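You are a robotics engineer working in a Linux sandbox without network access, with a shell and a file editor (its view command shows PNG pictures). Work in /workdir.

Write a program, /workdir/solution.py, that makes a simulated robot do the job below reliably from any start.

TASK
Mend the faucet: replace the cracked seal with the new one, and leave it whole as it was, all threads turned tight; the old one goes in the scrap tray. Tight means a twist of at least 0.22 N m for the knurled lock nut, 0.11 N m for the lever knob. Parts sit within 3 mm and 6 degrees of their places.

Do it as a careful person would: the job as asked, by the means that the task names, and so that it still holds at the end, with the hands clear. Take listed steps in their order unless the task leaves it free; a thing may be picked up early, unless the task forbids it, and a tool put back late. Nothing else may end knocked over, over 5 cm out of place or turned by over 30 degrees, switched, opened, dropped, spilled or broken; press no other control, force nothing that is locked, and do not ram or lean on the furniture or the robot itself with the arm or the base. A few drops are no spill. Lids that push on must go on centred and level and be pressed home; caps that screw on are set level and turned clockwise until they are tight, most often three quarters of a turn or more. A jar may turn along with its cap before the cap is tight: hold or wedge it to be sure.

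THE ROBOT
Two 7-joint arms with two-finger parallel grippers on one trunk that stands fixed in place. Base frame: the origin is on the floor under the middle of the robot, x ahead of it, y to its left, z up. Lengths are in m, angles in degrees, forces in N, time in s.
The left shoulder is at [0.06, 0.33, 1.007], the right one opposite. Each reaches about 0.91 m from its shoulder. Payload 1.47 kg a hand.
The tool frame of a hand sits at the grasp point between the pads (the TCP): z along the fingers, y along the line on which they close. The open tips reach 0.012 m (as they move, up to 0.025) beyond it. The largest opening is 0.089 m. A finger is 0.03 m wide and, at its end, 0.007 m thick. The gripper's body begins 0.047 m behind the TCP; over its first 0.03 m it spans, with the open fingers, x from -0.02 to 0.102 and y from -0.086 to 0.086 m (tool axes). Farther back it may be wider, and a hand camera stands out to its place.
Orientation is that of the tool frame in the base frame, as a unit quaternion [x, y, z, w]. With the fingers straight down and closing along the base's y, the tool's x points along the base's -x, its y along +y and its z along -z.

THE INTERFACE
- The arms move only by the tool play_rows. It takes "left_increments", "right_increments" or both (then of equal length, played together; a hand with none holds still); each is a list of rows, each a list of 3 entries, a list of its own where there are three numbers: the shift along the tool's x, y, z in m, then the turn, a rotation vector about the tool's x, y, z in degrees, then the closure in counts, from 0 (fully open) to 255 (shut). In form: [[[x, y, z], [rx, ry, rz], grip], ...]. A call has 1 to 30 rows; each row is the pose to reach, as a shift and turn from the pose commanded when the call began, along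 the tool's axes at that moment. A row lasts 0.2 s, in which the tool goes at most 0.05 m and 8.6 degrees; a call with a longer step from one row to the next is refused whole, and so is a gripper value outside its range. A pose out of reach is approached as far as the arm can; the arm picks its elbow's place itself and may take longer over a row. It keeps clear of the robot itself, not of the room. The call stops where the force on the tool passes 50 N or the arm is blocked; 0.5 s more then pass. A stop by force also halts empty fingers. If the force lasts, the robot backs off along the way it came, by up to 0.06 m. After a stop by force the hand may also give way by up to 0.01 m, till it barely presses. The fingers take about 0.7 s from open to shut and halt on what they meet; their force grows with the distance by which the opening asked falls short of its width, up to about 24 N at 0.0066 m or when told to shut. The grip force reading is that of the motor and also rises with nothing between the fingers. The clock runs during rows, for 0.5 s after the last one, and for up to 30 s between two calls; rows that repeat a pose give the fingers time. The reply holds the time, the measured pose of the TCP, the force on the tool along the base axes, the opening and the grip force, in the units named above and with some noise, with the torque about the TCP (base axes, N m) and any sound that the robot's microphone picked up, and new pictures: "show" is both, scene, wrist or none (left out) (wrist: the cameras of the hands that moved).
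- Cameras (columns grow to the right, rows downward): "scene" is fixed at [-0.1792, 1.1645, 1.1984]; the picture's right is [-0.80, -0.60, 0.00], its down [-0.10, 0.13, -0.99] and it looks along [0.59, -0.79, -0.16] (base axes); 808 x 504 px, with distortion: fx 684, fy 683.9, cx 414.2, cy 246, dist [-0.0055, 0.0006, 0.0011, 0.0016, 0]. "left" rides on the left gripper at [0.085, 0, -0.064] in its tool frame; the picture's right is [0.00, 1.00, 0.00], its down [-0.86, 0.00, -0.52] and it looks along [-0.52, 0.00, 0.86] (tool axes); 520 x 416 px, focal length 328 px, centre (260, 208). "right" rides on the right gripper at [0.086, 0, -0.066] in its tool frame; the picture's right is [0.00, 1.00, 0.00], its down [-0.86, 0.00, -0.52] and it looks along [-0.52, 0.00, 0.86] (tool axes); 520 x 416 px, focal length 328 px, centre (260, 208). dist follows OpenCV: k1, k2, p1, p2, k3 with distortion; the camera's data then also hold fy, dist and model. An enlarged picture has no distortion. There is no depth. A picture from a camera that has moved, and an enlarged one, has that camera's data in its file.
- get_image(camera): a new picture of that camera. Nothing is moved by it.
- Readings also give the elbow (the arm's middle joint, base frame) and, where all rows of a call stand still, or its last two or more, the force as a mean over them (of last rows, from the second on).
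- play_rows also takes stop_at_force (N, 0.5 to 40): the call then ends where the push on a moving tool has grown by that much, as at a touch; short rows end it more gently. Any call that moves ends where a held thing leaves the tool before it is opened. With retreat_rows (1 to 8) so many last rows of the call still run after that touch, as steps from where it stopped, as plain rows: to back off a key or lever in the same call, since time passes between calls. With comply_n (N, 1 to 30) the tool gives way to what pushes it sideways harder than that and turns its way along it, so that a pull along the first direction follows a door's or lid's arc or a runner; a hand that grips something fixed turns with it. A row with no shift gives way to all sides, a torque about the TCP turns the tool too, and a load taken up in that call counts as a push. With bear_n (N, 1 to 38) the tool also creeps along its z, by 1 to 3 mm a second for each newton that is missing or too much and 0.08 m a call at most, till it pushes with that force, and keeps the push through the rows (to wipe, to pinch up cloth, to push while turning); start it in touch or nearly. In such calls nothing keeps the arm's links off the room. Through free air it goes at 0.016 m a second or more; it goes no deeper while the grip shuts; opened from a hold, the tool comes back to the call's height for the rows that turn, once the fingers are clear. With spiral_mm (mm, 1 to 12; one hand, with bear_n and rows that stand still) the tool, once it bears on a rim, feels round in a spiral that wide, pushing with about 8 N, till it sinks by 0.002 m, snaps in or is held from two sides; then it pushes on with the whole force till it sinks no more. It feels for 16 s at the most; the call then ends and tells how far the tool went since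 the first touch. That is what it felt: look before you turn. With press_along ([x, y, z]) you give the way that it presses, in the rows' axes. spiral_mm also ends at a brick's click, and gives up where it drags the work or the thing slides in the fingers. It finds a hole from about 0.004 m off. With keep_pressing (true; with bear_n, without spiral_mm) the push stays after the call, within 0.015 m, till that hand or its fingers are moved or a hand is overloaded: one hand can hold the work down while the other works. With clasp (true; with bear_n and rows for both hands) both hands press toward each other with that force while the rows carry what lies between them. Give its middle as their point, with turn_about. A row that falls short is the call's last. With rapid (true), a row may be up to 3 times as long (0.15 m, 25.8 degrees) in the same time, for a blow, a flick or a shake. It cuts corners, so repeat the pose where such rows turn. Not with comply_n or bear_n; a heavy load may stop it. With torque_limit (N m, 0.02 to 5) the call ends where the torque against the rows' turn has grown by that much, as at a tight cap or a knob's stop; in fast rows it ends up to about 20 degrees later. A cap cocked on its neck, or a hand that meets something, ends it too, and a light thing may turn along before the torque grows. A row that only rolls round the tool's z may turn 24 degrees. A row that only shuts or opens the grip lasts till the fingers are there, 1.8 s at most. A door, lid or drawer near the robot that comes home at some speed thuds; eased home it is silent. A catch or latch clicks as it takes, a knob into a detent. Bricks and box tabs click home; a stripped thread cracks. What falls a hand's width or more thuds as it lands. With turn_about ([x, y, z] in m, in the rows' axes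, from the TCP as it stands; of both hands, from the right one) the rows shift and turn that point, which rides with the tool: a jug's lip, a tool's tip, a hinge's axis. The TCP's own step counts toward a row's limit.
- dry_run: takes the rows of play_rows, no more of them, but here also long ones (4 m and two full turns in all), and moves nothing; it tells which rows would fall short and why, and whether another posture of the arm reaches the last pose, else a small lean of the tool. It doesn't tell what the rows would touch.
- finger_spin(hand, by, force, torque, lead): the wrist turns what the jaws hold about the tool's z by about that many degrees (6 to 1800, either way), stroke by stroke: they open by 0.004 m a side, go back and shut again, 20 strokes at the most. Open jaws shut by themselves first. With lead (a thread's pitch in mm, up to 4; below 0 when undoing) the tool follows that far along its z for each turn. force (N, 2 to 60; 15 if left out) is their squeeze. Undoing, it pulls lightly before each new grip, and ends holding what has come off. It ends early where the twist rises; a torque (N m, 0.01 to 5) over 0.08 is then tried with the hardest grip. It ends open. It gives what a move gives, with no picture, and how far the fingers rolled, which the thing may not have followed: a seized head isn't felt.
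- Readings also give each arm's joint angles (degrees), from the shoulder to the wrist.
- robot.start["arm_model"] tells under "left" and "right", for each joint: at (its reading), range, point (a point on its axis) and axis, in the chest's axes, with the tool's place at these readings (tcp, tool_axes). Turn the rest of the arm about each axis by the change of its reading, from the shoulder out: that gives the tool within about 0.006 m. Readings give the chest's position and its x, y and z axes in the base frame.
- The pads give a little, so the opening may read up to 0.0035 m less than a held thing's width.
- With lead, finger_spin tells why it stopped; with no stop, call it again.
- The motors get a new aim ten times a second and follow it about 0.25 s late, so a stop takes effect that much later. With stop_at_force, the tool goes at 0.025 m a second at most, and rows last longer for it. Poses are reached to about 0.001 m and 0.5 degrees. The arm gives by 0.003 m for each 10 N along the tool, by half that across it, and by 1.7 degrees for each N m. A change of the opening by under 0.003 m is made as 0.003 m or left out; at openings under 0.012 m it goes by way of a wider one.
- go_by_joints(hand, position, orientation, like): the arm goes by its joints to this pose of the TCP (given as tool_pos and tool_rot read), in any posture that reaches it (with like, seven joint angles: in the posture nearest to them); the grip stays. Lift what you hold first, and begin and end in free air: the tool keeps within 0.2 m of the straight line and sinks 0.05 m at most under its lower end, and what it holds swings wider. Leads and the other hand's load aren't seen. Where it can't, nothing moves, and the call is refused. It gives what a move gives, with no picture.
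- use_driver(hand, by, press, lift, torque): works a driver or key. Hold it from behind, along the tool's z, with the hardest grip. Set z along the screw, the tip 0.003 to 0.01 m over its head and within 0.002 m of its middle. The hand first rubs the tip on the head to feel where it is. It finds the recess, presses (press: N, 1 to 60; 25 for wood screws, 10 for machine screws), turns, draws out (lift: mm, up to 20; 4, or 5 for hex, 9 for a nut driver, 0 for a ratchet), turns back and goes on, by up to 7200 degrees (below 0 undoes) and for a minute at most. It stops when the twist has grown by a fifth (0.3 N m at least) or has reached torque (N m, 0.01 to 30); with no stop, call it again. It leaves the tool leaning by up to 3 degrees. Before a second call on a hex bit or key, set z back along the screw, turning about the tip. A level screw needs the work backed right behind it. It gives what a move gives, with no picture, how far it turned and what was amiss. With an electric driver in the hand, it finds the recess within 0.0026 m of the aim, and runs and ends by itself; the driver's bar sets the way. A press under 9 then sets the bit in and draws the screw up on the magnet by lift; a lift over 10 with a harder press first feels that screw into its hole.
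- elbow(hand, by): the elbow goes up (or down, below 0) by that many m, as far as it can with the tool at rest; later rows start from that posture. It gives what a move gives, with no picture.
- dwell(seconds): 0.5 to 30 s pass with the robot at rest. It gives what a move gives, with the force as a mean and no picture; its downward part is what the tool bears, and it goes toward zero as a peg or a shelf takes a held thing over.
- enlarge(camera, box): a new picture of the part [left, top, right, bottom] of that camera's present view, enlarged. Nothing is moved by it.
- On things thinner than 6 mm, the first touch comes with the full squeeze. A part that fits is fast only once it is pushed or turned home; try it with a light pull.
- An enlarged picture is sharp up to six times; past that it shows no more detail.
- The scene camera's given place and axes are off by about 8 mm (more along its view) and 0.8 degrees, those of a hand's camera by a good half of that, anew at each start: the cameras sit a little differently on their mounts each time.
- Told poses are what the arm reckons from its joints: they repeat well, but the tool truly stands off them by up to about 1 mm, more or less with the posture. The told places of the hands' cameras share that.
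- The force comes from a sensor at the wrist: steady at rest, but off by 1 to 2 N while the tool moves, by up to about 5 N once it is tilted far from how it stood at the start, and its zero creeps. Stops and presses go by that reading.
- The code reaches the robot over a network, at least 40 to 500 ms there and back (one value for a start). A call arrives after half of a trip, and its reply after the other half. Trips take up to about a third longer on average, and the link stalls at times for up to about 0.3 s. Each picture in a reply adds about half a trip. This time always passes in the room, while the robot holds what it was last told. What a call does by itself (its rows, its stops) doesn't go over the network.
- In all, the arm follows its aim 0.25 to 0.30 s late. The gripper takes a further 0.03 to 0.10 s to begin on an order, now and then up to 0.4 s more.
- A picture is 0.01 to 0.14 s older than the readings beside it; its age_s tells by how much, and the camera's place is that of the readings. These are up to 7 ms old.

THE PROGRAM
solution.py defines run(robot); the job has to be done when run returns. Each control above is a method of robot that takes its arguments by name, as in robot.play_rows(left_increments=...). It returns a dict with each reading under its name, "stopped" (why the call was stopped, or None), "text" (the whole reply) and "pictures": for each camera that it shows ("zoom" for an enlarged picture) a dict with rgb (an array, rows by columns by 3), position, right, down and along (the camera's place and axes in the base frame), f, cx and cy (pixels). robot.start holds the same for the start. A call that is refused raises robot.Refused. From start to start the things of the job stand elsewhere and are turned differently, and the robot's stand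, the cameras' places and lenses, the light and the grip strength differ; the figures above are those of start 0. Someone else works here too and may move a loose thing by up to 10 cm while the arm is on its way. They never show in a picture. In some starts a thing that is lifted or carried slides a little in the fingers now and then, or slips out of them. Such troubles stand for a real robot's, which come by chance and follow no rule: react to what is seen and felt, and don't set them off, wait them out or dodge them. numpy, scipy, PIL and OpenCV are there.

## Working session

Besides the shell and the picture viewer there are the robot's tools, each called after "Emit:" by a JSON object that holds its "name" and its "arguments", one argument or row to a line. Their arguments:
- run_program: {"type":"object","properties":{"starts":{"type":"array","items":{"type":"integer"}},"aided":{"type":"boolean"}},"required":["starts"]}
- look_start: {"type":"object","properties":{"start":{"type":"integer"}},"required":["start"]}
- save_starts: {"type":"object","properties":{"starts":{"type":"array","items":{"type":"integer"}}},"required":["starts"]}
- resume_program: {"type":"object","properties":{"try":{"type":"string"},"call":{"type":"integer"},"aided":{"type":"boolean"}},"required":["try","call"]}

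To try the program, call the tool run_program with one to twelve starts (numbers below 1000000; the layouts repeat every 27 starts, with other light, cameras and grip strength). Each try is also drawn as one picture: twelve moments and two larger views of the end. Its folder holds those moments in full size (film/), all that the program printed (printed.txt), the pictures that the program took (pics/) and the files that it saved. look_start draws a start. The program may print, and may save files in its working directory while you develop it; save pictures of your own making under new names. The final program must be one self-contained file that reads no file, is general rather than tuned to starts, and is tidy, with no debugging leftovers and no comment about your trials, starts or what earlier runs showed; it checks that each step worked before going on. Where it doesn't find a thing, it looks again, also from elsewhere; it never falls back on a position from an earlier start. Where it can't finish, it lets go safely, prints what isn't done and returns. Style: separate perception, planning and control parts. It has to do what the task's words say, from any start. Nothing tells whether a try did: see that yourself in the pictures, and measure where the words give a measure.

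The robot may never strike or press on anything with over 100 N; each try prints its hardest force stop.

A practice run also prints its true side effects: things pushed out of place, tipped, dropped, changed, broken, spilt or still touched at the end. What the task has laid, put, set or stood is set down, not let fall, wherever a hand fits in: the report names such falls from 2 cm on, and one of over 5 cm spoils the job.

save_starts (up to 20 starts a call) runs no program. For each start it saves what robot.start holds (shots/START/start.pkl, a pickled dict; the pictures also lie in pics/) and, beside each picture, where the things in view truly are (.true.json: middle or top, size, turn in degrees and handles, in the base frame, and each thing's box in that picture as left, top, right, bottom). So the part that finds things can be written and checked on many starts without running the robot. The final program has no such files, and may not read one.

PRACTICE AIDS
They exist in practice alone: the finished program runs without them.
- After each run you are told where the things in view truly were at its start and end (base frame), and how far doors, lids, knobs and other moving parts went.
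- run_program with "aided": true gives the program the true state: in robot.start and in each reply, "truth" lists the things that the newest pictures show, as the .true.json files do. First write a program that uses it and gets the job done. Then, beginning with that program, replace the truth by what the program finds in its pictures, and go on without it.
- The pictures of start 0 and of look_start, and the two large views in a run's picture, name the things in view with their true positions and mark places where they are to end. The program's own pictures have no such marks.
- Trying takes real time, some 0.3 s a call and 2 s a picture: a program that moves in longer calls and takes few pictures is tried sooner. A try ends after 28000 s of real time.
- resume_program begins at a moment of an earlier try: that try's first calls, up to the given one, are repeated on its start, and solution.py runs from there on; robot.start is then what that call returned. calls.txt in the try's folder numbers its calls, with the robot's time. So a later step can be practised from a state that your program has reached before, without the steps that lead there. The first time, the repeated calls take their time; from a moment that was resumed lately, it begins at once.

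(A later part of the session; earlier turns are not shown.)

```bash
cd /workdir/dev; sed -n 800,1120p src/f_job.py
```

```text
    def uncover(self, part):
        """Moves a part from under the spout, which is unlocked and swivelled for that. Returns whether it can be."""
        hand, bench, opening = self.hand, self.bench, self.hand.opening_for(part)
        if (angle := self.planner.spout_aside(part, opening)) is None:
            return False
        home, hand.uncover = bench.places[SPOUT], None
        trace('uncover', part.name, bench.places[part], angle)
        fitted = [one for one in (KNOB, LEVER, DOME, NUT)
                  if one in bench.places and bench.is_at_post(bench.places[one].origin)]
        for one in fitted:
            self.lay_aside(one, bench.foot)
        self.swivel_spout(home.yaw + (self.planner.spout_aside(part, opening) or angle), 3)
        if any(hand.take(part) for _ in range(3)):
            hand.set_down(keep_off=home.to_world([tube_point(distance) for distance in (0.1, 0.14, 0.18)]))
        self.swivel_spout(home.yaw)
        hand.uncover = self.uncover
        if fitted:
            self.lock_spout()
        for one in reversed(fitted[:-1]):
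            self.put_back(one)
        return True

    # ---- the seals

    def steep_approach(self, yaw):
        """Brings the steeply tilted, open hand over the post. Returns where the post stands for it."""
        above = grip_pose(OLD_SEAL, self.bench.foot + UP * 0.2, yaw, STEEP).shifted(UP * 0.03)
        self.hand.go(tool_pose(above.origin, yaw, 30))
        self.arm.move(above)
        self.arm.move(above.shifted(-UP * 0.07))
        return self.sight_post()

    def cock_on_shoulder(self, push):
        """Lets the held ring, which is around the thread, hang aslant on the post's shoulder."""
        arm = self.arm
        arm.feel_along(push * 0.007, 2.5, 0.001)
        trace('side', arm.pose.origin, arm.stop_reason[:20])
        arm.feel_along(-UP * 0.012, 2, 0.001)
        trace('shoulder', arm.pose.origin, arm.stop_reason[:20])
        self.hand.release(0.062)

    def hang_old_seal(self, foot, yaw):
        """Lifts the cracked seal from its seat and hangs it on the post's shoulder. Returns whether it was there."""
        arm, seat = self.arm, Pose(foot + UP * OLD_SEAL.seat)
        grasp = grip_pose(OLD_SEAL, seat.origin, yaw, STEEP, lift=-0.002)
        arm.move(Pose(at_height(grasp.origin, arm.aim.origin[2]), grasp.axes))
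        arm.move(grasp.shifted(UP * 0.02))
        arm.feel(grasp, 4, 0.002)
        trace('at old seal', (arm.pose.origin - grasp.origin) * 1000, arm.joints)
        if not self.hand.close_on(OLD_SEAL, seat):
            arm.jaws(0.062)
            return False
        arm.feel_along(UP * 0.081, 10, 0.005)
        self.cock_on_shoulder(-heading(yaw))
        return True

    def lift_old_seal(self, yaw):
        """Lifts the cracked seal off the post, with a new grip on the way. Returns whether the jaws got hold of it."""
        arm, hand, forward = self.arm, self.hand, heading(yaw)
        arm.jaws(0.062)
        foot = self.steep_approach(yaw)
        cocked, axes = foot - 0.0015 * forward + UP * (SHOULDER - 0.003), tool_axes(yaw, 42)
        for _ in range(4):
            was_seated = self.hang_old_seal(foot, yaw)
            arm.feel(Pose(cocked - axes @ [0.003, 0, 0.003], axes), 8, 0.004)
            if hand.close_on(OLD_SEAL, Pose(cocked)):
                arm.feel_along(0.002 * forward + UP * 0.012, 10, 0.002)
                arm.move(arm.aim.shifted(UP * 0.1), step=0.015)
                trace('old seal up', arm.width)
                hand.hold = Hold(OLD_SEAL, Pose([-0.005, 0, 0.017], tool_axes(0, 25).T), max(arm.width, 0.02))
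                return True
            arm.jaws(0.062)
            if not was_seated:
                break
        self.leave_post(yaw)
        return False

    def scrap_old_seal(self):
        """Brings the cracked seal to the tray: by way of the table and the other hand, if the tray is too far off."""
        bench, scrapper = self.bench, self.hand
        yaw = need(self.planner.steep_yaw(), "the hand cannot get at the cracked seal")
        self.hand.find_tray()
        for _ in range(7):
            hand = scrapper if OLD_SEAL in bench.places else self.hand
            held = hand.take(OLD_SEAL) if OLD_SEAL in bench.places else self.lift_old_seal(yaw)
            try:
                laid = held and hand.lay_in_tray()
            except OutOfReach:
                laid, scrapper = False, hand.other
                if hand.set_down(scrapper):
                    continue
            floor = bench.tray.shifted(UP * TRAY_FLOOR)
            if laid and find_lying(hand.arm.look_at(floor.origin, 0.07), OLD_SEAL, floor, 0.028):
                return
            pose = hand.find(OLD_SEAL, hand.left_at.origin if held else bench.foot)
            if bench.is_in_tray(pose.origin) if pose else laid:
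                return
        raise Failure("the cracked seal cannot be brought to the scrap tray")

    def leave_post(self, yaw):
        """Takes the steeply tilted hand up and away from the post."""
        self.arm.rise_to(self.clear + 0.03)
        self.arm.move(tool_pose(self.arm.aim.origin + UP * 0.01, yaw, 30))

    def hang_new_seal(self, yaw):
        """Fetches the new seal and hangs it on the post's shoulder, where it can be gripped from the side."""
        if self.hand.fetch(NEW_SEAL, upright(at_height(self.bench.foot, self.clear + 0.004), yaw)):
            self.arm.feel(self.hand.hold.tool_at(self.bench.on_post(SHOULDER + 0.004, yaw)), 3, 0.004)
            trace('new seal at thread', self.arm.pose.origin, self.arm.width, self.arm.stop_reason[:20])
            self.cock_on_shoulder(heading(yaw))
        else:
            self.steep_approach(yaw)

    def slide_seal_down(self, entry, seated):
        """Feels the held seal over the shoulder and takes it down the post. Returns whether it has got past the top."""
        arm = self.arm
        arm.rest()
        free = arm.force
        for offset in search_pattern(0.0008, 1)[:3]:
            arm.feel(entry.shifted(offset), 4, 0.001)
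            arm.feel(entry.shifted(offset - UP * 0.016), 9, 0.001)
            trace('new seal in', offset * 1000, (arm.pose.origin - entry.origin) * 1000, arm.force - free)
            if arm.pose.origin[2] < entry.origin[2] - 0.013:
                break
            arm.rise_to(entry.origin[2])
        else:
            return False
        for _ in range(5):
            arm.play([arm.aim.shifted(0.0003 * (arm.force - free) * [1, 1, 0])] * 2)
            arm.feel_along(UP * (seated.origin[2] - arm.aim.origin[2]), 7, 0.003)
            trace('new seal down', (arm.pose.origin - seated.origin) * 1000, arm.force - free)
            if arm.pose.origin[2] < seated.origin[2] + 0.005:
                break
        return arm.pose.origin[2] < entry.origin[2] - 0.025

    def lower_new_seal(self, foot, yaw):
        """Takes the seal where it hangs, if it does, and carries it down; one that is held askew is hung up anew."""
        arm, hand = self.arm, self.hand
        seat = Pose(foot + UP * NEW_SEAL.seat)
        seated = grip_pose(NEW_SEAL, seat.origin, yaw, STEEP, lift=-0.001)
        entry = seated.shifted(UP * (SHOULDER + 0.004 - NEW_SEAL.seat))
        middle, axes = seated.to_local(seat.origin + UP * 0.0045), tool_axes(yaw, 48)
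        hanging = Pose(foot + 0.0015 * heading(yaw) + UP * (SHOULDER - 0.003) - axes @ middle, axes)
        for _ in range(4):
            arm.feel(hanging, 8, 0.004)
            if not hand.close_on(NEW_SEAL, seat):
                break
            arm.feel_along(UP * 0.006, 5, 0.002)
            arm.feel(entry, 6, 0.002)
            if self.slide_seal_down(entry, seated):
                hand.release(0.062)
                arm.rise_to(arm.aim.origin[2] + 0.017)
                return
            trace('hang anew')
            arm.feel(hanging.shifted(UP * 0.012 - 0.0015 * heading(yaw)), 12, 0.002)
            self.cock_on_shoulder(heading(yaw))
        arm.jaws(0.062)
        arm.move(entry.shifted(UP * 0.012))

    def press_seal_home(self, foot, yaw):
        """Presses on the seal from above with half open jaws. Returns how far over its seat it is felt."""
        arm = self.arm
        on_top = grip_pose(NEW_SEAL, foot + UP * NEW_SEAL.seat, yaw, STEEP, lift=NEW_SEAL.shape.height)
        arm.move(Pose(at_height(on_top.origin, arm.aim.origin[2]), on_top.axes))
        arm.jaws(0.044)
        arm.feel(on_top.shifted(-UP * 0.012), 10, 0.003)
        height = arm.pose.origin[2] - on_top.origin[2]
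        trace('pressed', height * 1000, arm.force, arm.stop_reason[:20])
        arm.rise_to(arm.pose.origin[2] + 0.006)
        arm.jaws(0.062)
        return height

    def fit_new_seal(self):
        yaw = need(self.planner.steep_yaw(), "the hand cannot get at the seal's seat")
        self.arm.jaws(0.062)
        foot, height = self.steep_approach(yaw), -np.inf
        for _ in range(5):
            if height < 0:
                self.leave_post(yaw)
                self.hang_new_seal(yaw)
            self.lower_new_seal(foot, yaw)
            height = self.press_seal_home(foot, yaw)
            if abs(height) < 0.004:
                self.leave_post(yaw)
                return
        raise Failure("the new seal does not go down to its seat")

    # ---- building up

    def lower_onto_post(self, part, yaw, rest):
        """Lowers the held part until it is `rest` over its seat, feeling round where it catches."""
        arm, hand = self.arm, self.hand
        seat = self.bench.seat(part).origin
        for offset in search_pattern(0.0007):
            goal = hand.hold.tool_at(upright(seat + offset, yaw))
            arm.move(Pose(at_height(goal.origin, arm.aim.origin[2]), goal.axes))
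            arm.feel(goal.shifted(-UP * 0.003), 4, 0.0025)
            if rest + 0.002 < arm.pose.origin[2] - goal.origin[2] < part.catch - 0.002:
                arm.feel_along(-UP * (arm.pose.origin[2] - goal.origin[2] + 0.002), 10, 0.002)
            height = arm.pose.origin[2] - goal.origin[2]
            trace('lowered', part.name, offset * 1000, height * 1000, arm.force)
            if hand.has_dropped():
                return False
            if height < rest + 0.002:
                return True
            arm.rise_to(arm.aim.origin[2] + 0.003)
        return False

    def start_thread(self, part):
        """Turns the held part half a turn under a light push. Returns whether its thread has then taken."""
        self.arm.roll(170, -part.pitch / 2 - 0.001)
        trace('started', self.arm.force, self.arm.torque)
        return not self.comes_free()

    def bears_twist(self, part):
        """Whether the part holds out against well over its twist; the pads may first slide to its flats."""
        arm, hand, seat = self.arm, self.hand, self.bench.seat(part)
        arm.move(grip_pose(part, seat.origin, self.outward + 30))
        arm.rest()
        zero, twists = arm.torque[2], [0.0]
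        if not hand.close_on(part, seat):
            arm.jaws(part.width + 0.013)
            return False
        while len(twists) < 55 and twists[-1] < 1.4 * part.twist:
            arm.roll(0.6)
            moving = arm.torque[2]
            arm.rest()
            twists.append(min(moving, arm.torque[2]) - zero)
        trace('twists', np.round(twists, 2))
        hand.release()
        return twists[-1] >= 1.4 * part.twist

    def screw_down(self, part, height):
        """Screws on the part, which is `height` over its seat. Returns whether it gets tight."""
        arm, seat, tight = self.arm, self.bench.seat(part), False
        for _ in range(8):
            arm.jaws(part.width + 0.013)
            arm.roll(wrap(tool_angles(arm.aim.axes)[0] - self.outward) - 30, step=20, free=True)
            arm.move(grip_pose(part, seat.origin + UP * height, self.outward + 30))
            if tight and self.bears_twist(part):
                return True
            rolled = arm.spin(720, part.pitch, 1.4 * part.twist)
            height, tight = max(0.0, height - rolled / 360 * part.pitch), bool(arm.stop_reason)
            trace('spin', rolled, height * 1000, arm.pose.origin, arm.joints[6], arm.stop_reason)
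            if "on nothing" in arm.stop_reason:
                break
        return False

    def fasten(self, part, yaw, height):
        """Screws down the part if it has a thread. Returns whether it is then in place."""
        if part.pitch and not self.screw_down(part, height):
            return False
        self.bench.places[part] = self.bench.seat(part)
        return not self.stands_proud(part, yaw if part is LEVER else self.outward)

    def put_back(self, part):
        arm, hand, bench = self.arm, self.hand, self.bench
        yaw = bench.lever_yaw if part is LEVER else self.outward + 30 * bool(part.pitch)
        for _ in range(5):
            near = bench.foot
            if hand.fetch(part, upright(at_height(bench.foot, self.clear), yaw)):
                if self.lower_onto_post(part, yaw, TURNS * part.pitch) and (not part.pitch or self.start_thread(part)):
                    hand.release()
                    if self.fasten(part, yaw, (TURNS - 0.5) * part.pitch):
                        return
                else:
                    arm.rise_to(self.clear + 0.03)
                    hand.set_down()
                    near = hand.left_at.origin
            self.lay_aside(part, near)
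        raise Failure(f"the {part.name} does not go on")

    def reach_for_nut(self, yaw):
        self.arm.jaws(NUT.width + 0.013)
        self.over_post(yaw)
        self.arm.feel(grip_pose(NUT, self.bench.seat(NUT).origin, yaw), 8, 0.004)

    def lock_spout(self):
        """Puts back the lock nut so that it locks the spout turned as it was found."""
        yaw = self.bench.spout_yaw
        self.swivel_spout(yaw + DRAG)
        self.put_back(NUT)
        for _ in range(2):
            if abs(self.spout_error(yaw)) < 1.6:
                return
            self.reach_for_nut(self.outward - 90)
            if not self.hand.close_on(NUT, self.bench.seat(NUT)):
                raise Failure("the lock nut cannot be gripped")
            self.arm.roll(-180, NUT.pitch / 2)
            self.hand.release()
            self.over_post()
            self.swivel_spout(yaw + DRAG / 2)
            self.reach_for_nut(self.outward)
            if not self.fasten(NUT, self.outward, NUT.pitch / 2):
                raise Failure("the lock nut does not get tight")


def run(robot):
    repair, steps = None, [("all of the repair",)]
    try:
        repair = Repair(*Survey(robot).run())
        steps = repair.steps()
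        while steps:
            _, step, *arguments = steps[0]
            trace('=====', steps[0][0])
            step(*arguments)
            steps.pop(0)
        print("The faucet is mended.")
    except (Failure, robot.Refused) as trouble:
        print(f"Stopped: {trouble}. Not done: " + "; ".join(step[0] for step in steps) + ".")
        for hand in (repair.hand, repair.hand.other) if repair else ():
            with suppress(Failure, robot.Refused):
                hand.let_go()
```

```bash
cd /workdir/dev; cat src/e_control.py; sed -n 288,425p src/d_planning.py
```

```text
# =============================================================================
# Control
# =============================================================================

class Arm:
    """One arm. It keeps track of the commanded pose, so that goals can be given in the base frame."""

    MAX_ROWS = 30

    def __init__(self, robot, side):
        self.robot, self.side = robot, side
        start = robot.start
        chest = Pose(start["chest position"], np.array(start["chest axes"]).T)
        self.chain = Chain(start["arm_model"][side], chest)
        self.grip, self.lost_at = 0, None
        self._read(start)
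        self._resync()
        self.camera = HandCamera(start["pictures"][side], self.pose)

    def _read(self, reply):
        def get(name):
            return reply[f"{self.side}_{name}"]
        self.pose = Pose(get("tool_pos"), Rotation.from_quat(get("tool_rot")).as_matrix())
        self.force, self.torque = np.array(get("force")), np.array(get("torque"))
        self.width, self.squeeze = get("gripper_width"), get("finger_force")
        self.joints = np.array(get("joint angles"))
        self.stop_reason = reply["stopped"] or ""
        if "left the tool" in self.stop_reason:
            self.lost_at = self.pose
        return reply

    def _resync(self):
        self.aim, self.doubt = self.pose, 1.0

    def _blend(self, distance):
        """Corrects the tracked command by the reading; `doubt` is its variance in units of the reading's."""
        self.doubt += 0.02 + (distance / 0.1) ** 2
        gain = self.doubt / (self.doubt + 1)
        miss = np.r_[self.pose.origin - self.aim.origin,
                     Rotation.from_matrix(self.pose.axes @ self.aim.axes.T).as_rotvec(degrees=True)]
        if np.linalg.norm(miss[:3]) > 0.002 or np.linalg.norm(miss[3:]) > 1.5:
            self._resync()
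        else:
            self.aim, self.doubt = self.aim.nudged(gain * miss), gain

    def play(self, path, free=False, **options):
        """Plays poses as rows. Returns whether the move was stopped. `free`: no touch is expected."""
        for first in range(0, len(path), self.MAX_ROWS):
            chunk, home = path[first:first + self.MAX_ROWS], self.aim.inverse()
            rows = [[step.origin.tolist(), Rotation.from_matrix(step.axes).as_rotvec(degrees=True).tolist(), self.grip]
                    for step in (home * pose for pose in chunk)]
            self._read(self.robot.play_rows(**{f"{self.side}_increments": rows}, **options))
            if self.stop_reason:
                self._resync()
                return True
            distance, self.aim = np.linalg.norm(rows[-1][0]), chunk[-1]
            if free and np.linalg.norm(self.force) < 6:
                self._blend(distance)
        return False

    def _rows_needed(self, goal, step, turn_step):
        angles = np.abs(self.chain.unwound(goal) - self.chain.unwound(self.aim))
        return max(np.linalg.norm(goal.origin - self.aim.origin) / step, np.linalg.norm(angles) / turn_step, 1)

    def move(self, goal, step=0.04, slack=0.003):
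        """Goes to the goal through free air, starting and ending gently; it may fall short by `slack`."""
        for _ in range(8):
            if self._rows_needed(goal, 3e-4, 0.25) <= 1:
                return
            count = int(np.ceil(1.5 * self._rows_needed(goal, step, 8))) + 1
            part = min(1.0, 0.97 * self.MAX_ROWS / count) if count > self.MAX_ROWS else 1.0
            count = min(count, self.MAX_ROWS)
            ramp = np.arange(1, count + 1) / count
            stopped = self.play(self.chain.line(self.aim, goal, part * ramp ** 2 * (3 - 2 * ramp)), free=True)
            if stopped and "left the tool" not in self.stop_reason:
                raise Failure(f"the arm was stopped on its way ({self.stop_reason})")
        if self._rows_needed(goal, slack, 700 * slack) > 1:
            raise Failure("the arm does not reach its goal")

    def feel(self, goal, force, step=0.002):
        """Goes slowly toward the goal until the push grows by `force`. Returns whether it was stopped."""
        count = min(int(np.ceil(self._rows_needed(goal, step, 3))), self.MAX_ROWS)
        return self.play(self.chain.line(self.aim, goal, np.arange(1, count + 1) / count), stop_at_force=force)

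    def feel_along(self, shift, force, step=0.002):
        return self.feel(self.aim.shifted(np.array(shift, float)), force, step)

    def slide_to(self, origin):
        """Goes straight to the place without turning."""
        count = int(span(origin, self.aim.origin) / 0.03) + 3
        self.play([self.aim.shifted((origin - self.aim.origin) * i / count) for i in range(1, count + 1)], free=True)

    def rise_to(self, z):
        if self.aim.origin[2] < z - 0.002:
            self.move(Pose(at_height(self.aim.origin, z), self.aim.axes), slack=0.02)

    def roll(self, angle, rise=0.0, step=15, **options):
        """Rolls about the tool's z (clockwise from above when it points down) while it rises."""
        count = int(np.ceil(abs(angle) / step))
        return self.play([Pose(self.aim.origin + UP * rise * i / count, self.aim.axes @ turn("z", angle * i / count))
                          for i in range(1, count + 1)], **options)

    def jaws(self, opening):
        self.grip = int(np.clip(round(255 * (1 - opening / FULL_OPENING)), 0, 255))
        self.play([self.aim] * 2)

    def rest(self, seconds=0.5):
        self._read(self.robot.dwell(seconds=seconds))

    def swing_to(self, goal):
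        """Goes to the goal by its joints, ending in the elbow-up posture."""
        joints, _ = self.chain.solve([goal])
        self._read(self.robot.go_by_joints(hand=self.side, position=goal.origin.tolist(), like=joints[0].tolist(),
                                           orientation=Rotation.from_matrix(goal.axes).as_quat().tolist()))
        self._resync()

    def lift_elbow(self):
        """Brings back the elbow-up posture where the arm has drifted from it."""
        if abs(self.joints[2]) > 40:
            trace('elbow', self.joints)
            self._read(self.robot.elbow(hand=self.side, by=0.3))
            self._blend(0.05)

    def spin(self, angle, lead, torque):
        """Screws on what the jaws hold. Returns how far the fingers rolled."""
        reply = self._read(self.robot.finger_spin(hand=self.side, by=angle, lead=lead * 1000, torque=torque))
        self._resync()
        return abs(reply["fingers rolled"])

    def look(self):
        return self.camera.view(self.robot.get_image(camera=self.side)["pictures"][self.side], self.width)

    def look_at(self, point, radius):
        """An enlarged picture of what lies within `radius` of the point."""
        box = self.camera.box_around(self.pose, point, radius)
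        if box is None:
            return self.look()
        return self.camera.view(self.robot.enlarge(camera=self.side, box=box)["pictures"]["zoom"], self.width)


        room = np.array([clearance(placed(part_balls(part), [pose.shifted(share * shift) for shift in shifts])
                                   * [1, 1, 0, 1], bench.blocks(part)) for share in (0, 0.2, 0.5, 1)])
        bare = bench.table.room_at(pose.origin + shifts + part.shape.radius * unit(shifts)) > 0.01
        order = [i for i in np.argsort(-room.sum(0)) if bare[i] and room[:, i].min() > min(room[0, i], 0) - 0.001]
        touches, costs = zip(*[(poke_pose(pose.origin + UP * 0.003, yaw, tilt), abs(tilt) / 30)
                               for yaw in self._yaws(pose.origin) for tilt in (0, -7, 25, -25, 35, 45, 55)])
        for shift in shifts[order[:10]]:
            halfway, ends = ([touch.shifted(share * shift) for touch in touches] for share in (0.5, 1))
            gaps = np.min([self.gaps(poses, 0, part) for poses in (touches, halfway, ends)], axis=0)
            overhang = self._overhang(touches) + self._overhang(ends)
            best = self.choose(touches, np.where(self.chain.solve(ends)[1] > 0, costs + overhang, np.inf), gaps)
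            if best is not None and self.grasp(part, pose.shifted(shift), opening):
                return touches[best], shift
        return None

    def spout_aside(self, part, opening):
        """The least angle by which the spout can be swivelled so that the hand gets at a lying part, or None."""
        places = self.bench.places
        for angle in (25, -25, 40, -40, 60, -60) if SPOUT in places else ():
            grasps, aside = swivel_grasps(places[SPOUT], angle), places[SPOUT] * upright([0, 0, 0], angle)
            room = clearance(placed(part_balls(SPOUT)[2:], [aside]), self.bench.blocks(SPOUT))[0]
            if min(room, self.gaps(grasps, 0.045, SPOUT).min()) > 0.003 and self.chain.solve(grasps)[1].min() > -10:
                then = Planner(self.chain, self.camera, replace(self.bench, places={**places, SPOUT: aside}))
                if then.grasp(part, places[part], opening) or then.drag(part, opening):
                    return angle
        return None

    def parking(self, hold, taker, keep_off=()):
        """A level pose on a bare place of the table for the held part, where the arm `taker` can take it upright."""
        bench, part = self.bench, hold.part
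        spots = bench.table.points[::4, ::4].reshape(-1, 3)
        own, other = (np.linalg.norm((spots - chain.shoulder)[:, :2], axis=1) for chain in (self.chain, taker))
        spots = spots[(bench.table.room_at(spots) > part.shape.radius + 0.012) & (own > 0.42) & (own < 0.76)
                      & (other > 0.42) & (other < 0.66)]
        balls = part_balls(part)
        around = clearance(placed(balls[:1], [Pose(spot) for spot in spots]) * [1, 1, 0, 1], bench.blocks(part))
        costs = 3 * np.maximum(0, 1 - around / 0.05) + 3 * np.maximum(0, 1 - bench.table.room_at(spots) / 0.07) \
            + 6 * np.linalg.norm(spots - bench.foot, axis=1) \
            + [9 * sum(span(spot, other) < 0.05 for other in keep_off) for spot in spots]
        options = [(pose, costs[i]) for i in np.argsort(costs)[:100] for angle in range(-105, 106, 15)
                   for pose in [upright(spots[i], self.chain.outward(spots[i]) + angle)]
                   if np.all(bench.table.room_at(pose.to_world(balls[:, :3])) > balls[:, 3] + 0.008)]
        if not options:
            return None
        poses, costs = zip(*options)
        tools = [hold.tool_at(pose) for pose in poses]
        later = [grip_pose(part, pose.origin, pose.yaw) for pose in poses]
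        gaps = np.min([self.gaps(tools, hold.width + 0.02, part), self.gaps(later, part.width + 0.02, part),
                       clearance(placed(balls, poses) * [1, 1, 0, 1], bench.blocks(part)) - 0.01], axis=0)
        best = self.choose(tools, costs + self._overhang(tools), gaps, wanted=0.025)
        return None if best is None else poses[best]

    def peg_sweep(self, hold):
        """Where the tilted hand begins and ends a sweep that draws the held part's low side over the peg; or None."""
        part, top = hold.part, self.bench.peg + UP * (PEG_TOP + hold.part.hook)
        pivot, length = hold.pose.to_world([0, 0, part.shape.height / 2]), 0.085 if part.handle else part.shape.radius
        sweeps = [[tool_pose(top + ahead * heading(yaw), yaw, SWEEP_TILT) * Pose(-pivot)
                   for ahead in (0.034 + 0.6 * length, 0.006 - length)] for yaw in self._yaws(top, 10)]
        gaps = np.minimum(*[self.gaps(poses, hold.width, "peg") for poses in zip(*sweeps)])
        ends = self.chain.solve([end for _, end in sweeps])[1]
        best = self.choose([begin for begin, _ in sweeps], np.where(ends > 0, 0, np.inf), gaps)
        return None if best is None else sweeps[best]

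    def peg_pose(self):
        """How the spout is to sit on its peg: in the arm's reach, and out of the way."""
        bench, angles = self.bench, np.arange(-90, 91, 10)
        poses = [upright(bench.peg + UP * PEG_FOOT, bench.spout_yaw + angle) for angle in angles]
        tools = [pose * SPOUT_HELD.inverse() for pose in poses]
        tubes = placed(part_balls(SPOUT)[2:], poses)
        loose = np.array([[*pose.origin[:2], 0, 0, 0, 0.09, 9] for pose in bench.places.values()
                          if not bench.is_at_post(pose.origin)] + [[*bench.foot[:2], 0, 0, 0, 0.1, 9]])
        costs = np.abs(angles) / 45 + 60 * np.maximum(0, -clearance(tubes, loose))
        gaps = np.minimum(self.gaps(tools, 0.04, SPOUT), clearance(tubes, bench.blocks(SPOUT)))
        best = self.choose(tools, costs, gaps, rises=(0.0, 0.2))
        return None if best is None else poses[best]

    def steep_yaw(self):
        """The side from which the steeply tilted hand gets at the seal's seat."""
        seat = self.bench.seat(OLD_SEAL).origin
        yaws = self._yaws(seat, 10)
        poses = [grip_pose(OLD_SEAL, seat, yaw, STEEP) for yaw in yaws]
        costs = [abs(abs(yaw - self.chain.outward(seat)) - 60) / 20 - 0.3 * np.sign(self.chain.outward(seat) - yaw)
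                 * self.chain.sense for yaw in yaws]
        gaps = clearance(placed(body_balls(0.06)[-5:], poses), self.bench.blocks(OLD_SEAL))
        best = self.choose(poses, costs, gaps, rises=(0.0, 0.08, 0.17))
        return None if best is None else yaws[best]

    def over_tray(self, hold):
        """The tool pose in which the held seal lies on the middle of the tray's floor, or just short of it."""
        middle, level = self.bench.tray.origin + UP * (TRAY_FLOOR + 0.006), tool_angles(hold.pose.axes.T)[1]
        options = [(tool_pose(middle - short * heading(yaw), yaw, tilt) * Pose(-hold.pose.origin),
                    abs(tilt - level) / 15 + 15 * short)
                   for yaw in self._yaws(middle, 10) for tilt in (5, 15, 25, 33, 40, 46) for short in (0, 0.008)]
        poses, costs = zip(*options)
        best = self.choose(poses, costs + self._overhang(poses), self.gaps(poses, 0.056, "tray"))
        return None if best is None else poses[best]

    def _corner(self, pose, z, pull, steepest):
        """The pose at another height, drawn toward the shoulder where it is far out, and tilted no more than that."""
        pull = np.clip(span(pose.origin, self.chain.shoulder) - 0.33, 0, pull)
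        return Pose(at_height(pose.origin - pull * heading(self.chain.outward(pose.origin)), z),
                    tool_axes(*np.clip(tool_angles(pose.axes), (-180, -steepest, -90), (180, steepest, 90))))

    def route(self, begin, end, opening, hold=None):
        """Poses by way of which the hand goes up, across and down, as low as the things on the bench allow."""
        table = self.bench.foot[2]
        lowest, low = np.maximum(sorted((begin.origin[2], end.origin[2])), table + 0.09)
        heights = [*np.arange(low, max(low, table + 0.31) + 0.001, 0.015), *np.arange(low - 0.03, lowest, -0.03)]
        best, widest = None, -np.inf
        for pull, steepest in ((0, 90), (0.06, 90), (0.12, 90), (0, 30), (0, 0), (0.08, 0), (0.16, 0), (0.24, 0)):
            for z in heights:
                corners = [self._corner(pose, z, pull, steepest) for pose in (begin, end)]
                way = self.chain.line(*corners, np.linspace(0, 1, 19))
                ramps = [ramp for pose, corner in zip((begin, end), corners) if pull or steepest < 90
                         for ramp in self.chain.line(pose, corner, (0.35, 0.7))]
                gap = self.gaps(way + ramps, opening, hold and hold.part, hold).min()
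                if gap <= widest + 0.003:
                    continue
                joints, margins = self.chain.solve(way[::2])
                gap = min(gap, clearance(self.chain.forearm(joints), self.bench.blocks(hold and hold.part)).min())
                if gap > widest + 0.003 and margins.min() > -3:
                    best, widest = corners, gap
                    if gap > 0.015:
                        return [*best, end]
            if widest > 0.004:
                break
        return None if best is None or widest < -0.002 else [*best, end]

    def sloped(self, route, hold):
        """The route with its last corner moved back, so that the load comes down as soon as there is room."""
        first, second, end = route
        for corner in self.chain.line(first, second, (0.2, 0.3, 0.4, 0.55, 0.7)):
            way = self.chain.line(corner, end, np.linspace(0, 1, 17))
            joints, margins = self.chain.solve(way[::2])
            room = clearance(self.chain.forearm(joints), self.bench.blocks(hold.part)).min()
            if min(self.gaps(way, hold.width, hold.part, hold).min(), room) > 0.015 and margins.min() > 0:
                return [first, corner, end]
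        return route
```

Emit:
{"name": "run_program", "arguments": {
  "starts": [4036,4037,4038,4039,4040,4041,4042,4043,4044,4045,4046,4047]
}}

```text
start 4036: the program ran to its end; ended at 1379 s after 693 calls; force stops 0; side effects: none; picture: runs/081_start4036/film.png
truly, at the start (base frame, m): new seal middle [0.579, 0.13, 0.744], turned 75.0 degrees; swivel spout middle [0.568, 0.269, 0.868], turned -25.0 degrees; blue top seal middle [0.644, 0.233, 0.871], turned -45.0 degrees; glide ring middle [0.644, 0.233, 0.88], turned -45.0 degrees; dome cover middle [0.644, 0.233, 0.905], turned -45.0 degrees; faucet lever middle [0.666, 0.211, 0.923], turned -45.0 degrees; knurled lock nut middle [0.644, 0.233, 0.891], turned -45.0 degrees; lever knob middle [0.644, 0.233, 0.943], turned -45.0 degrees; cracked seal middle [0.644, 0.233, 0.812], turned -45.0 degrees; scrap tray top [0.827, 0.014, 0.743], turned -45.0 degrees
truly, at the end (base frame, m): new seal middle [0.643, 0.233, 0.813], turned 123.0 degrees; swivel spout middle [0.568, 0.268, 0.868], turned -25.0 degrees; blue top seal middle [0.644, 0.233, 0.871], turned -47.0 degrees; glide ring middle [0.644, 0.233, 0.88], turned -47.0 degrees; dome cover middle [0.644, 0.233, 0.905], turned -44.0 degrees; faucet lever middle [0.666, 0.211, 0.923], turned -46.0 degrees; knurled lock nut middle [0.644, 0.233, 0.891], turned 81.0 degrees; lever knob middle [0.644, 0.233, 0.943], turned -102.0 degrees; cracked seal middle [0.818, 0.013, 0.748], turned -87.0 degrees; scrap tray top [0.828, 0.015, 0.743], turned -46.0 degrees; scrap tray middle [0.828, 0.015, 0.754], turned -46.0 degrees
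The faucet is mended.
calls 693 pics 77 sim 1379.3 real 1285 cpu 30

start 4037: the program ran to its end; ended at 1501 s after 707 calls; force stops 0; side effects: none; picture: runs/081_start4037/film.png
truly, at the start (base frame, m): new seal middle [0.485, 0.059, 0.744], turned 28.0 degrees; swivel spout middle [0.641, 0.138, 0.868], turned -70.0 degrees; blue top seal middle [0.67, 0.06, 0.871], turned -90.0 degrees; glide ring middle [0.67, 0.06, 0.88], turned -90.0 degrees; dome cover middle [0.67, 0.06, 0.905], turned -90.0 degrees; faucet lever middle [0.67, 0.029, 0.923], turned -90.0 degrees; knurled lock nut middle [0.67, 0.06, 0.891], turned -90.0 degrees; lever knob middle [0.67, 0.06, 0.943], turned -90.0 degrees; cracked seal middle [0.67, 0.06, 0.812], turned -90.0 degrees; scrap tray top [0.542, -0.115, 0.743], turned 76.0 degrees
truly, at the end (base frame, m): new seal middle [0.669, 0.06, 0.812], turned 92.0 degrees; swivel spout middle [0.642, 0.138, 0.868], turned -71.0 degrees; blue top seal middle [0.67, 0.059, 0.871], turned -90.0 degrees; glide ring middle [0.67, 0.059, 0.88], turned -90.0 degrees; dome cover middle [0.671, 0.06, 0.905], turned -88.0 degrees; faucet lever middle [0.67, 0.029, 0.923], turned -90.0 degrees; knurled lock nut middle [0.67, 0.06, 0.891], turned -56.0 degrees; lever knob middle [0.67, 0.06, 0.943], turned -158.0 degrees; cracked seal middle [0.543, -0.114, 0.748], turned 148.0 degrees; scrap tray top [0.543, -0.115, 0.743], turned 76.0 degrees; scrap tray middle [0.543, -0.115, 0.754], turned 76.0 degrees; faucet leaflet middle [0.916, -0.084, 0.873], turned -96.0 degrees; leg socket middle [0.51, -0.447, 0.762], turned 0.0 degrees; cabinet floor panel middle [0.605, -0.672, 0.749], turned -90.0 degrees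; leg socket middle [0.612, -0.447, 0.762], turned 0.0 degrees; leg socket middle [0.51, -0.365, 0.762], turned 0.0 degrees
The faucet is mended.
calls 707 pics 77 sim 1500.7 real 1380 cpu 30

start 4038: the program ran to its end; ended at 1613 s after 746 calls; force stops 0; side effects: none; picture: runs/081_start4038/film.png
truly, at the start (base frame, m): new seal middle [0.687, 0.191, 0.744], turned -164.0 degrees; swivel spout middle [0.568, 0.127, 0.868], turned -25.0 degrees; blue top seal middle [0.643, 0.092, 0.871], turned -45.0 degrees; glide ring middle [0.643, 0.092, 0.88], turned -45.0 degrees; dome cover middle [0.643, 0.092, 0.905], turned -45.0 degrees; faucet lever middle [0.666, 0.07, 0.923], turned -45.0 degrees; knurled lock nut middle [0.643, 0.092, 0.891], turned -45.0 degrees; lever knob middle [0.643, 0.092, 0.943], turned -45.0 degrees; cracked seal middle [0.643, 0.092, 0.812], turned -45.0 degrees; scrap tray top [0.827, -0.127, 0.743], turned -45.0 degrees
truly, at the end (base frame, m): new seal middle [0.643, 0.092, 0.812], turned 171.0 degrees; swivel spout middle [0.568, 0.127, 0.868], turned -25.0 degrees; glide ring middle [0.644, 0.091, 0.88], turned -47.0 degrees; dome cover middle [0.644, 0.092, 0.905], turned -48.0 degrees; faucet lever middle [0.665, 0.069, 0.923], turned -46.0 degrees; knurled lock nut middle [0.643, 0.092, 0.891], turned 136.0 degrees; lever knob middle [0.643, 0.092, 0.943], turned -105.0 degrees; cracked seal middle [0.822, -0.13, 0.748], turned -70.0 degrees; scrap tray top [0.827, -0.128, 0.743], turned -45.0 degrees; faucet leaflet middle [0.927, 0.219, 0.873], turned -42.0 degrees; scrap tray middle [0.827, -0.128, 0.754], turned -45.0 degrees
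The faucet is mended.
calls 746 pics 84 sim 1613.3 real 1447 cpu 34

start 4039: the program ran to its end; ended at 1713 s after 848 calls; force stops 0; side effects: none; picture: runs/081_start4039/film.png
truly, at the start (base frame, m): new seal middle [0.578, 0.068, 0.744], turned -108.0 degrees; swivel spout middle [0.568, 0.198, 0.868], turned -25.0 degrees; blue top seal middle [0.643, 0.163, 0.871], turned -45.0 degrees; glide ring middle [0.643, 0.163, 0.88], turned -45.0 degrees; dome cover middle [0.644, 0.162, 0.905], turned -45.0 degrees; faucet lever middle [0.666, 0.14, 0.923], turned -45.0 degrees; knurled lock nut middle [0.644, 0.162, 0.891], turned -45.0 degrees; lever knob middle [0.644, 0.162, 0.943], turned -45.0 degrees; cracked seal middle [0.644, 0.162, 0.812], turned -45.0 degrees; scrap tray top [0.827, -0.057, 0.743], turned -45.0 degrees
truly, at the end (base frame, m): new seal middle [0.643, 0.162, 0.812], turned -88.0 degrees; swivel spout middle [0.568, 0.198, 0.868], turned -26.0 degrees; blue top seal middle [0.644, 0.162, 0.871], turned -45.0 degrees; glide ring middle [0.644, 0.162, 0.88], turned -44.0 degrees; dome cover middle [0.644, 0.162, 0.905], turned -45.0 degrees; faucet lever middle [0.666, 0.14, 0.923], turned -44.0 degrees; knurled lock nut middle [0.644, 0.162, 0.891], turned 77.0 degrees; lever knob middle [0.644, 0.162, 0.943], turned -58.0 degrees; cracked seal middle [0.818, -0.055, 0.748], turned -99.0 degrees; scrap tray top [0.827, -0.057, 0.743], turned -45.0 degrees; faucet leaflet middle [0.932, 0.241, 0.873], turned -54.0 degrees
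The faucet is mended.
calls 848 pics 102 sim 1713.1 real 1571 cpu 66

start 4040: the program ran to its end; ended at 1556 s after 724 calls; force stops 0; side effects: none; picture: runs/081_start4040/film.png
truly, at the start (base frame, m): new seal middle [0.602, 0.139, 0.744], turned -26.0 degrees; swivel spout middle [0.691, 0.338, 0.868], turned -70.0 degrees; blue top seal middle [0.72, 0.26, 0.871], turned -90.0 degrees; glide ring middle [0.72, 0.26, 0.88], turned -90.0 degrees; dome cover middle [0.72, 0.26, 0.905], turned -90.0 degrees; faucet lever middle [0.72, 0.229, 0.923], turned -90.0 degrees; knurled lock nut middle [0.72, 0.26, 0.891], turned -90.0 degrees; lever knob middle [0.72, 0.26, 0.943], turned -90.0 degrees; cracked seal middle [0.72, 0.26, 0.812], turned -90.0 degrees; scrap tray top [0.695, -0.025, 0.743], turned -90.0 degrees
truly, at the end (base frame, m): swivel spout middle [0.691, 0.338, 0.868], turned -70.0 degrees; glide ring middle [0.72, 0.259, 0.88], turned -91.0 degrees; dome cover middle [0.721, 0.26, 0.905], turned -94.0 degrees; faucet lever middle [0.72, 0.228, 0.923], turned -90.0 degrees; knurled lock nut middle [0.72, 0.26, 0.891], turned 46.0 degrees; lever knob middle [0.72, 0.26, 0.943], turned -145.0 degrees; cracked seal middle [0.693, -0.024, 0.748], turned 158.0 degrees; scrap tray top [0.695, -0.025, 0.743], turned -90.0 degrees; scrap tray middle [0.695, -0.025, 0.754], turned -90.0 degrees; faucet leaflet middle [1.032, 0.13, 0.873], turned -93.0 degrees
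The faucet is mended.
calls 724 pics 76 sim 1556.0 real 1471 cpu 30

start 4041: the program ran to its end; ended at 1454 s after 722 calls; force stops 0; side effects: none; picture: runs/081_start4041/film.png
truly, at the start (base frame, m): new seal middle [0.68, 0.013, 0.744], turned 153.0 degrees; swivel spout middle [0.641, 0.188, 0.868], turned -70.0 degrees; blue top seal middle [0.67, 0.11, 0.871], turned -90.0 degrees; glide ring middle [0.67, 0.11, 0.88], turned -90.0 degrees; dome cover middle [0.67, 0.11, 0.905], turned -90.0 degrees; faucet lever middle [0.67, 0.079, 0.923], turned -90.0 degrees; knurled lock nut middle [0.67, 0.11, 0.891], turned -90.0 degrees; lever knob middle [0.67, 0.11, 0.943], turned -90.0 degrees; cracked seal middle [0.67, 0.11, 0.812], turned -90.0 degrees; scrap tray top [0.678, -0.113, 0.743], turned 18.0 degrees; leg socket middle [0.51, -0.315, 0.762], turned 0.0 degrees
truly, at the end (base frame, m): new seal middle [0.669, 0.11, 0.812], turned -124.0 degrees; swivel spout middle [0.641, 0.188, 0.868], turned -70.0 degrees; blue top seal middle [0.67, 0.11, 0.871], turned -92.0 degrees; glide ring middle [0.67, 0.109, 0.88], turned -90.0 degrees; dome cover middle [0.67, 0.11, 0.905], turned -106.0 degrees; faucet lever middle [0.67, 0.079, 0.923], turned -90.0 degrees; knurled lock nut middle [0.67, 0.11, 0.891], turned -145.0 degrees; lever knob middle [0.67, 0.11, 0.943], turned -89.0 degrees; cracked seal middle [0.678, -0.111, 0.748], turned 176.0 degrees; scrap tray top [0.678, -0.113, 0.743], turned 18.0 degrees; scrap tray middle [0.678, -0.113, 0.754], turned 18.0 degrees; leg socket middle [0.51, -0.397, 0.762], turned 0.0 degrees; cabinet floor panel middle [0.605, -0.622, 0.749], turned -90.0 degrees; leg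 socket middle [0.612, -0.397, 0.762], turned 0.0 degrees
The faucet is mended.
calls 722 pics 81 sim 1453.8 real 1346 cpu 38

start 4042: the program ran to its end; ended at 1385 s after 686 calls; force stops 0; side effects: none; picture: runs/081_start4042/film.png
truly, at the start (base frame, m): new seal middle [0.656, 0.041, 0.744], turned -95.0 degrees; swivel spout middle [0.641, 0.288, 0.868], turned -70.0 degrees; blue top seal middle [0.67, 0.21, 0.871], turned -90.0 degrees; glide ring middle [0.67, 0.21, 0.88], turned -90.0 degrees; dome cover middle [0.67, 0.21, 0.905], turned -90.0 degrees; faucet lever middle [0.67, 0.179, 0.923], turned -90.0 degrees; knurled lock nut middle [0.67, 0.21, 0.891], turned -90.0 degrees; lever knob middle [0.67, 0.21, 0.943], turned -90.0 degrees; cracked seal middle [0.67, 0.21, 0.812], turned -90.0 degrees; scrap tray top [0.645, -0.075, 0.743], turned -90.0 degrees
truly, at the end (base frame, m): new seal middle [0.67, 0.21, 0.812], turned -28.0 degrees; swivel spout middle [0.643, 0.289, 0.868], turned -71.0 degrees; blue top seal middle [0.67, 0.209, 0.871], turned -91.0 degrees; glide ring middle [0.67, 0.209, 0.88], turned -93.0 degrees; dome cover middle [0.67, 0.21, 0.905], turned -104.0 degrees; faucet lever middle [0.671, 0.178, 0.923], turned -89.0 degrees; knurled lock nut middle [0.67, 0.21, 0.891], turned 29.0 degrees; lever knob middle [0.67, 0.21, 0.943], turned -154.0 degrees; cracked seal middle [0.646, -0.073, 0.748], turned 144.0 degrees; scrap tray top [0.645, -0.075, 0.743], turned -90.0 degrees; cabinet floor panel middle [0.605, -0.522, 0.749], turned -90.0 degrees; scrap tray middle [0.645, -0.075, 0.754], turned -90.0 degrees; cabinet leg middle [0.655, -0.742, 0.787], turned -90.0 degrees
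The faucet is mended.
calls 686 pics 76 sim 1384.7 real 1239 cpu 30

start 4043: the program ran to its end; ended at 1575 s after 728 calls; force stops 0; side effects: none; picture: runs/081_start4043/film.png
truly, at the start (base frame, m): new seal middle [0.593, -0.026, 0.744], turned -154.0 degrees; swivel spout middle [0.568, 0.198, 0.868], turned -25.0 degrees; blue top seal middle [0.643, 0.163, 0.871], turned -45.0 degrees; glide ring middle [0.643, 0.163, 0.88], turned -45.0 degrees; dome cover middle [0.644, 0.162, 0.905], turned -45.0 degrees; faucet lever middle [0.666, 0.14, 0.923], turned -45.0 degrees; knurled lock nut middle [0.644, 0.162, 0.891], turned -45.0 degrees; lever knob middle [0.644, 0.162, 0.943], turned -45.0 degrees; cracked seal middle [0.644, 0.162, 0.812], turned -45.0 degrees; scrap tray top [0.827, -0.057, 0.743], turned -45.0 degrees
truly, at the end (base frame, m): new seal middle [0.643, 0.162, 0.812], turned -82.0 degrees; swivel spout middle [0.568, 0.198, 0.868], turned -26.0 degrees; glide ring middle [0.644, 0.162, 0.88], turned -46.0 degrees; dome cover middle [0.644, 0.163, 0.905], turned -46.0 degrees; faucet lever middle [0.666, 0.141, 0.923], turned -45.0 degrees; knurled lock nut middle [0.644, 0.162, 0.891], turned 74.0 degrees; lever knob middle [0.644, 0.162, 0.943], turned -105.0 degrees; cracked seal middle [0.825, -0.054, 0.748], turned -111.0 degrees; scrap tray top [0.827, -0.058, 0.743], turned -45.0 degrees; scrap tray middle [0.827, -0.058, 0.754], turned -45.0 degrees
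The faucet is mended.
calls 728 pics 82 sim 1575.2 real 1483 cpu 33

start 4044: the program ran to its end; ended at 1646 s after 695 calls; force stops 0; side effects: none; picture: runs/081_start4044/film.png
truly, at the start (base frame, m): new seal middle [0.53, 0.072, 0.744], turned 117.0 degrees; swivel spout middle [0.641, 0.238, 0.868], turned -70.0 degrees; blue top seal middle [0.67, 0.16, 0.871], turned -90.0 degrees; glide ring middle [0.67, 0.16, 0.88], turned -90.0 degrees; dome cover middle [0.67, 0.16, 0.905], turned -90.0 degrees; faucet lever middle [0.67, 0.129, 0.923], turned -90.0 degrees; knurled lock nut middle [0.67, 0.16, 0.891], turned -90.0 degrees; lever knob middle [0.67, 0.16, 0.943], turned -90.0 degrees; cracked seal middle [0.67, 0.16, 0.812], turned -90.0 degrees; scrap tray top [0.645, -0.125, 0.743], turned -90.0 degrees
truly, at the end (base frame, m): new seal middle [0.669, 0.16, 0.812], turned -168.0 degrees; swivel spout middle [0.642, 0.238, 0.868], turned -71.0 degrees; blue top seal middle [0.67, 0.159, 0.871], turned -92.0 degrees; glide ring middle [0.67, 0.159, 0.88], turned -91.0 degrees; dome cover middle [0.67, 0.161, 0.905], turned -76.0 degrees; faucet lever middle [0.67, 0.129, 0.923], turned -90.0 degrees; knurled lock nut middle [0.67, 0.16, 0.891], turned 15.0 degrees; lever knob middle [0.67, 0.16, 0.943], turned 28.0 degrees; cracked seal middle [0.644, -0.12, 0.748], turned 152.0 degrees; scrap tray top [0.646, -0.125, 0.743], turned -90.0 degrees; cabinet floor panel middle [0.605, -0.572, 0.749], turned -90.0 degrees; scrap tray middle [0.646, -0.125, 0.754], turned -90.0 degrees; faucet leaflet middle [0.949, -0.022, 0.873], turned -71.0 degrees; leg socket middle [0.51, -0.347, 0.762], turned 0.0 degrees
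The faucet is mended.
calls 695 pics 80 sim 1645.8 real 1442 cpu 30

start 4045: the program ran to its end; ended at 1479 s after 742 calls; force stops 0; side effects: none; picture: runs/081_start4045/film.png
truly, at the start (base frame, m): new seal middle [0.663, 0.394, 0.744], turned -119.0 degrees; swivel spout middle [0.641, 0.288, 0.868], turned -70.0 degrees; blue top seal middle [0.67, 0.21, 0.871], turned -90.0 degrees; glide ring middle [0.67, 0.21, 0.88], turned -90.0 degrees; dome cover middle [0.67, 0.21, 0.905], turned -90.0 degrees; faucet lever middle [0.67, 0.179, 0.923], turned -90.0 degrees; knurled lock nut middle [0.67, 0.21, 0.891], turned -90.0 degrees; lever knob middle [0.67, 0.21, 0.943], turned -90.0 degrees; cracked seal middle [0.67, 0.21, 0.812], turned -90.0 degrees; scrap tray top [0.645, -0.075, 0.743], turned -90.0 degrees
truly, at the end (base frame, m): new seal middle [0.67, 0.209, 0.812], turned 55.0 degrees; swivel spout middle [0.642, 0.288, 0.868], turned -71.0 degrees; blue top seal middle [0.67, 0.209, 0.871], turned -91.0 degrees; glide ring middle [0.67, 0.209, 0.88], turned -90.0 degrees; dome cover middle [0.671, 0.21, 0.905], turned -90.0 degrees; faucet lever middle [0.671, 0.179, 0.923], turned -89.0 degrees; knurled lock nut middle [0.67, 0.21, 0.891], turned 5.0 degrees; lever knob middle [0.67, 0.21, 0.943], turned -154.0 degrees; cracked seal middle [0.647, -0.077, 0.748], turned -122.0 degrees; scrap tray top [0.645, -0.075, 0.743], turned -90.0 degrees; cabinet floor panel middle [0.605, -0.522, 0.749], turned -90.0 degrees; scrap tray middle [0.645, -0.075, 0.754], turned -90.0 degrees; cabinet leg middle [0.655, -0.742, 0.787], turned -90.0 degrees
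The faucet is mended.
calls 742 pics 76 sim 1479.4 real 1418 cpu 29

start 4046: the program ran to its end; ended at 1669 s after 742 calls; force stops 0; side effects: none; picture: runs/081_start4046/film.png
truly, at the start (base frame, m): new seal middle [0.713, -0.101, 0.744], turned -95.0 degrees; swivel spout middle [0.641, 0.188, 0.868], turned -70.0 degrees; blue top seal middle [0.67, 0.11, 0.871], turned -90.0 degrees; glide ring middle [0.67, 0.11, 0.88], turned -90.0 degrees; dome cover middle [0.67, 0.11, 0.905], turned -90.0 degrees; faucet lever middle [0.67, 0.079, 0.923], turned -90.0 degrees; knurled lock nut middle [0.67, 0.11, 0.891], turned -90.0 degrees; lever knob middle [0.67, 0.11, 0.943], turned -90.0 degrees; cracked seal middle [0.67, 0.11, 0.812], turned -90.0 degrees; scrap tray top [0.574, -0.115, 0.743], turned -46.0 degrees
truly, at the end (base frame, m): new seal middle [0.67, 0.11, 0.812], turned 78.0 degrees; swivel spout middle [0.643, 0.189, 0.868], turned -71.0 degrees; blue top seal middle [0.67, 0.11, 0.871], turned -92.0 degrees; glide ring middle [0.67, 0.109, 0.88], turned -91.0 degrees; dome cover middle [0.67, 0.11, 0.905], turned -90.0 degrees; faucet lever middle [0.67, 0.078, 0.923], turned -91.0 degrees; knurled lock nut middle [0.67, 0.11, 0.891], turned -158.0 degrees; lever knob middle [0.67, 0.11, 0.943], turned -148.0 degrees; cracked seal middle [0.575, -0.116, 0.748], turned 144.0 degrees; scrap tray top [0.574, -0.115, 0.743], turned -46.0 degrees; scrap tray middle [0.574, -0.115, 0.754], turned -46.0 degrees; leg socket middle [0.51, -0.397, 0.762], turned 0.0 degrees; cabinet floor panel middle [0.605, -0.622, 0.749], turned -90.0 degrees
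The faucet is mended.
calls 742 pics 85 sim 1668.9 real 1503 cpu 45

start 4047: the program ran to its end; ended at 1652 s after 824 calls; force stops 0; side effects: none; picture: runs/081_start4047/film.png
truly, at the start (base frame, m): new seal middle [0.589, 0.321, 0.744], turned 175.0 degrees; swivel spout middle [0.568, 0.41, 0.868], turned -25.0 degrees; blue top seal middle [0.644, 0.375, 0.871], turned -45.0 degrees; glide ring middle [0.644, 0.375, 0.88], turned -45.0 degrees; dome cover middle [0.644, 0.375, 0.905], turned -45.0 degrees; faucet lever middle [0.666, 0.352, 0.923], turned -45.0 degrees; knurled lock nut middle [0.644, 0.375, 0.891], turned -45.0 degrees; lever knob middle [0.644, 0.375, 0.943], turned -45.0 degrees; cracked seal middle [0.644, 0.375, 0.812], turned -45.0 degrees; scrap tray top [0.696, 0.218, 0.743], turned -64.0 degrees
truly, at the end (base frame, m): new seal middle [0.643, 0.375, 0.813], turned 106.0 degrees; swivel spout middle [0.568, 0.41, 0.868], turned -25.0 degrees; blue top seal middle [0.644, 0.374, 0.871], turned -46.0 degrees; glide ring middle [0.644, 0.374, 0.88], turned -43.0 degrees; dome cover middle [0.644, 0.375, 0.905], turned -54.0 degrees; faucet lever middle [0.666, 0.352, 0.923], turned -45.0 degrees; knurled lock nut middle [0.644, 0.375, 0.891], turned 65.0 degrees; lever knob middle [0.644, 0.375, 0.943], turned 72.0 degrees; cracked seal middle [0.694, 0.218, 0.748], turned -64.0 degrees; scrap tray top [0.696, 0.217, 0.743], turned -64.0 degrees; scrap tray middle [0.696, 0.217, 0.754], turned -64.0 degrees; faucet leaflet middle [0.962, 0.434, 0.873], turned -42.0 degrees
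The faucet is mended.
calls 824 pics 94 sim 1651.4 real 1501 cpu 36
```

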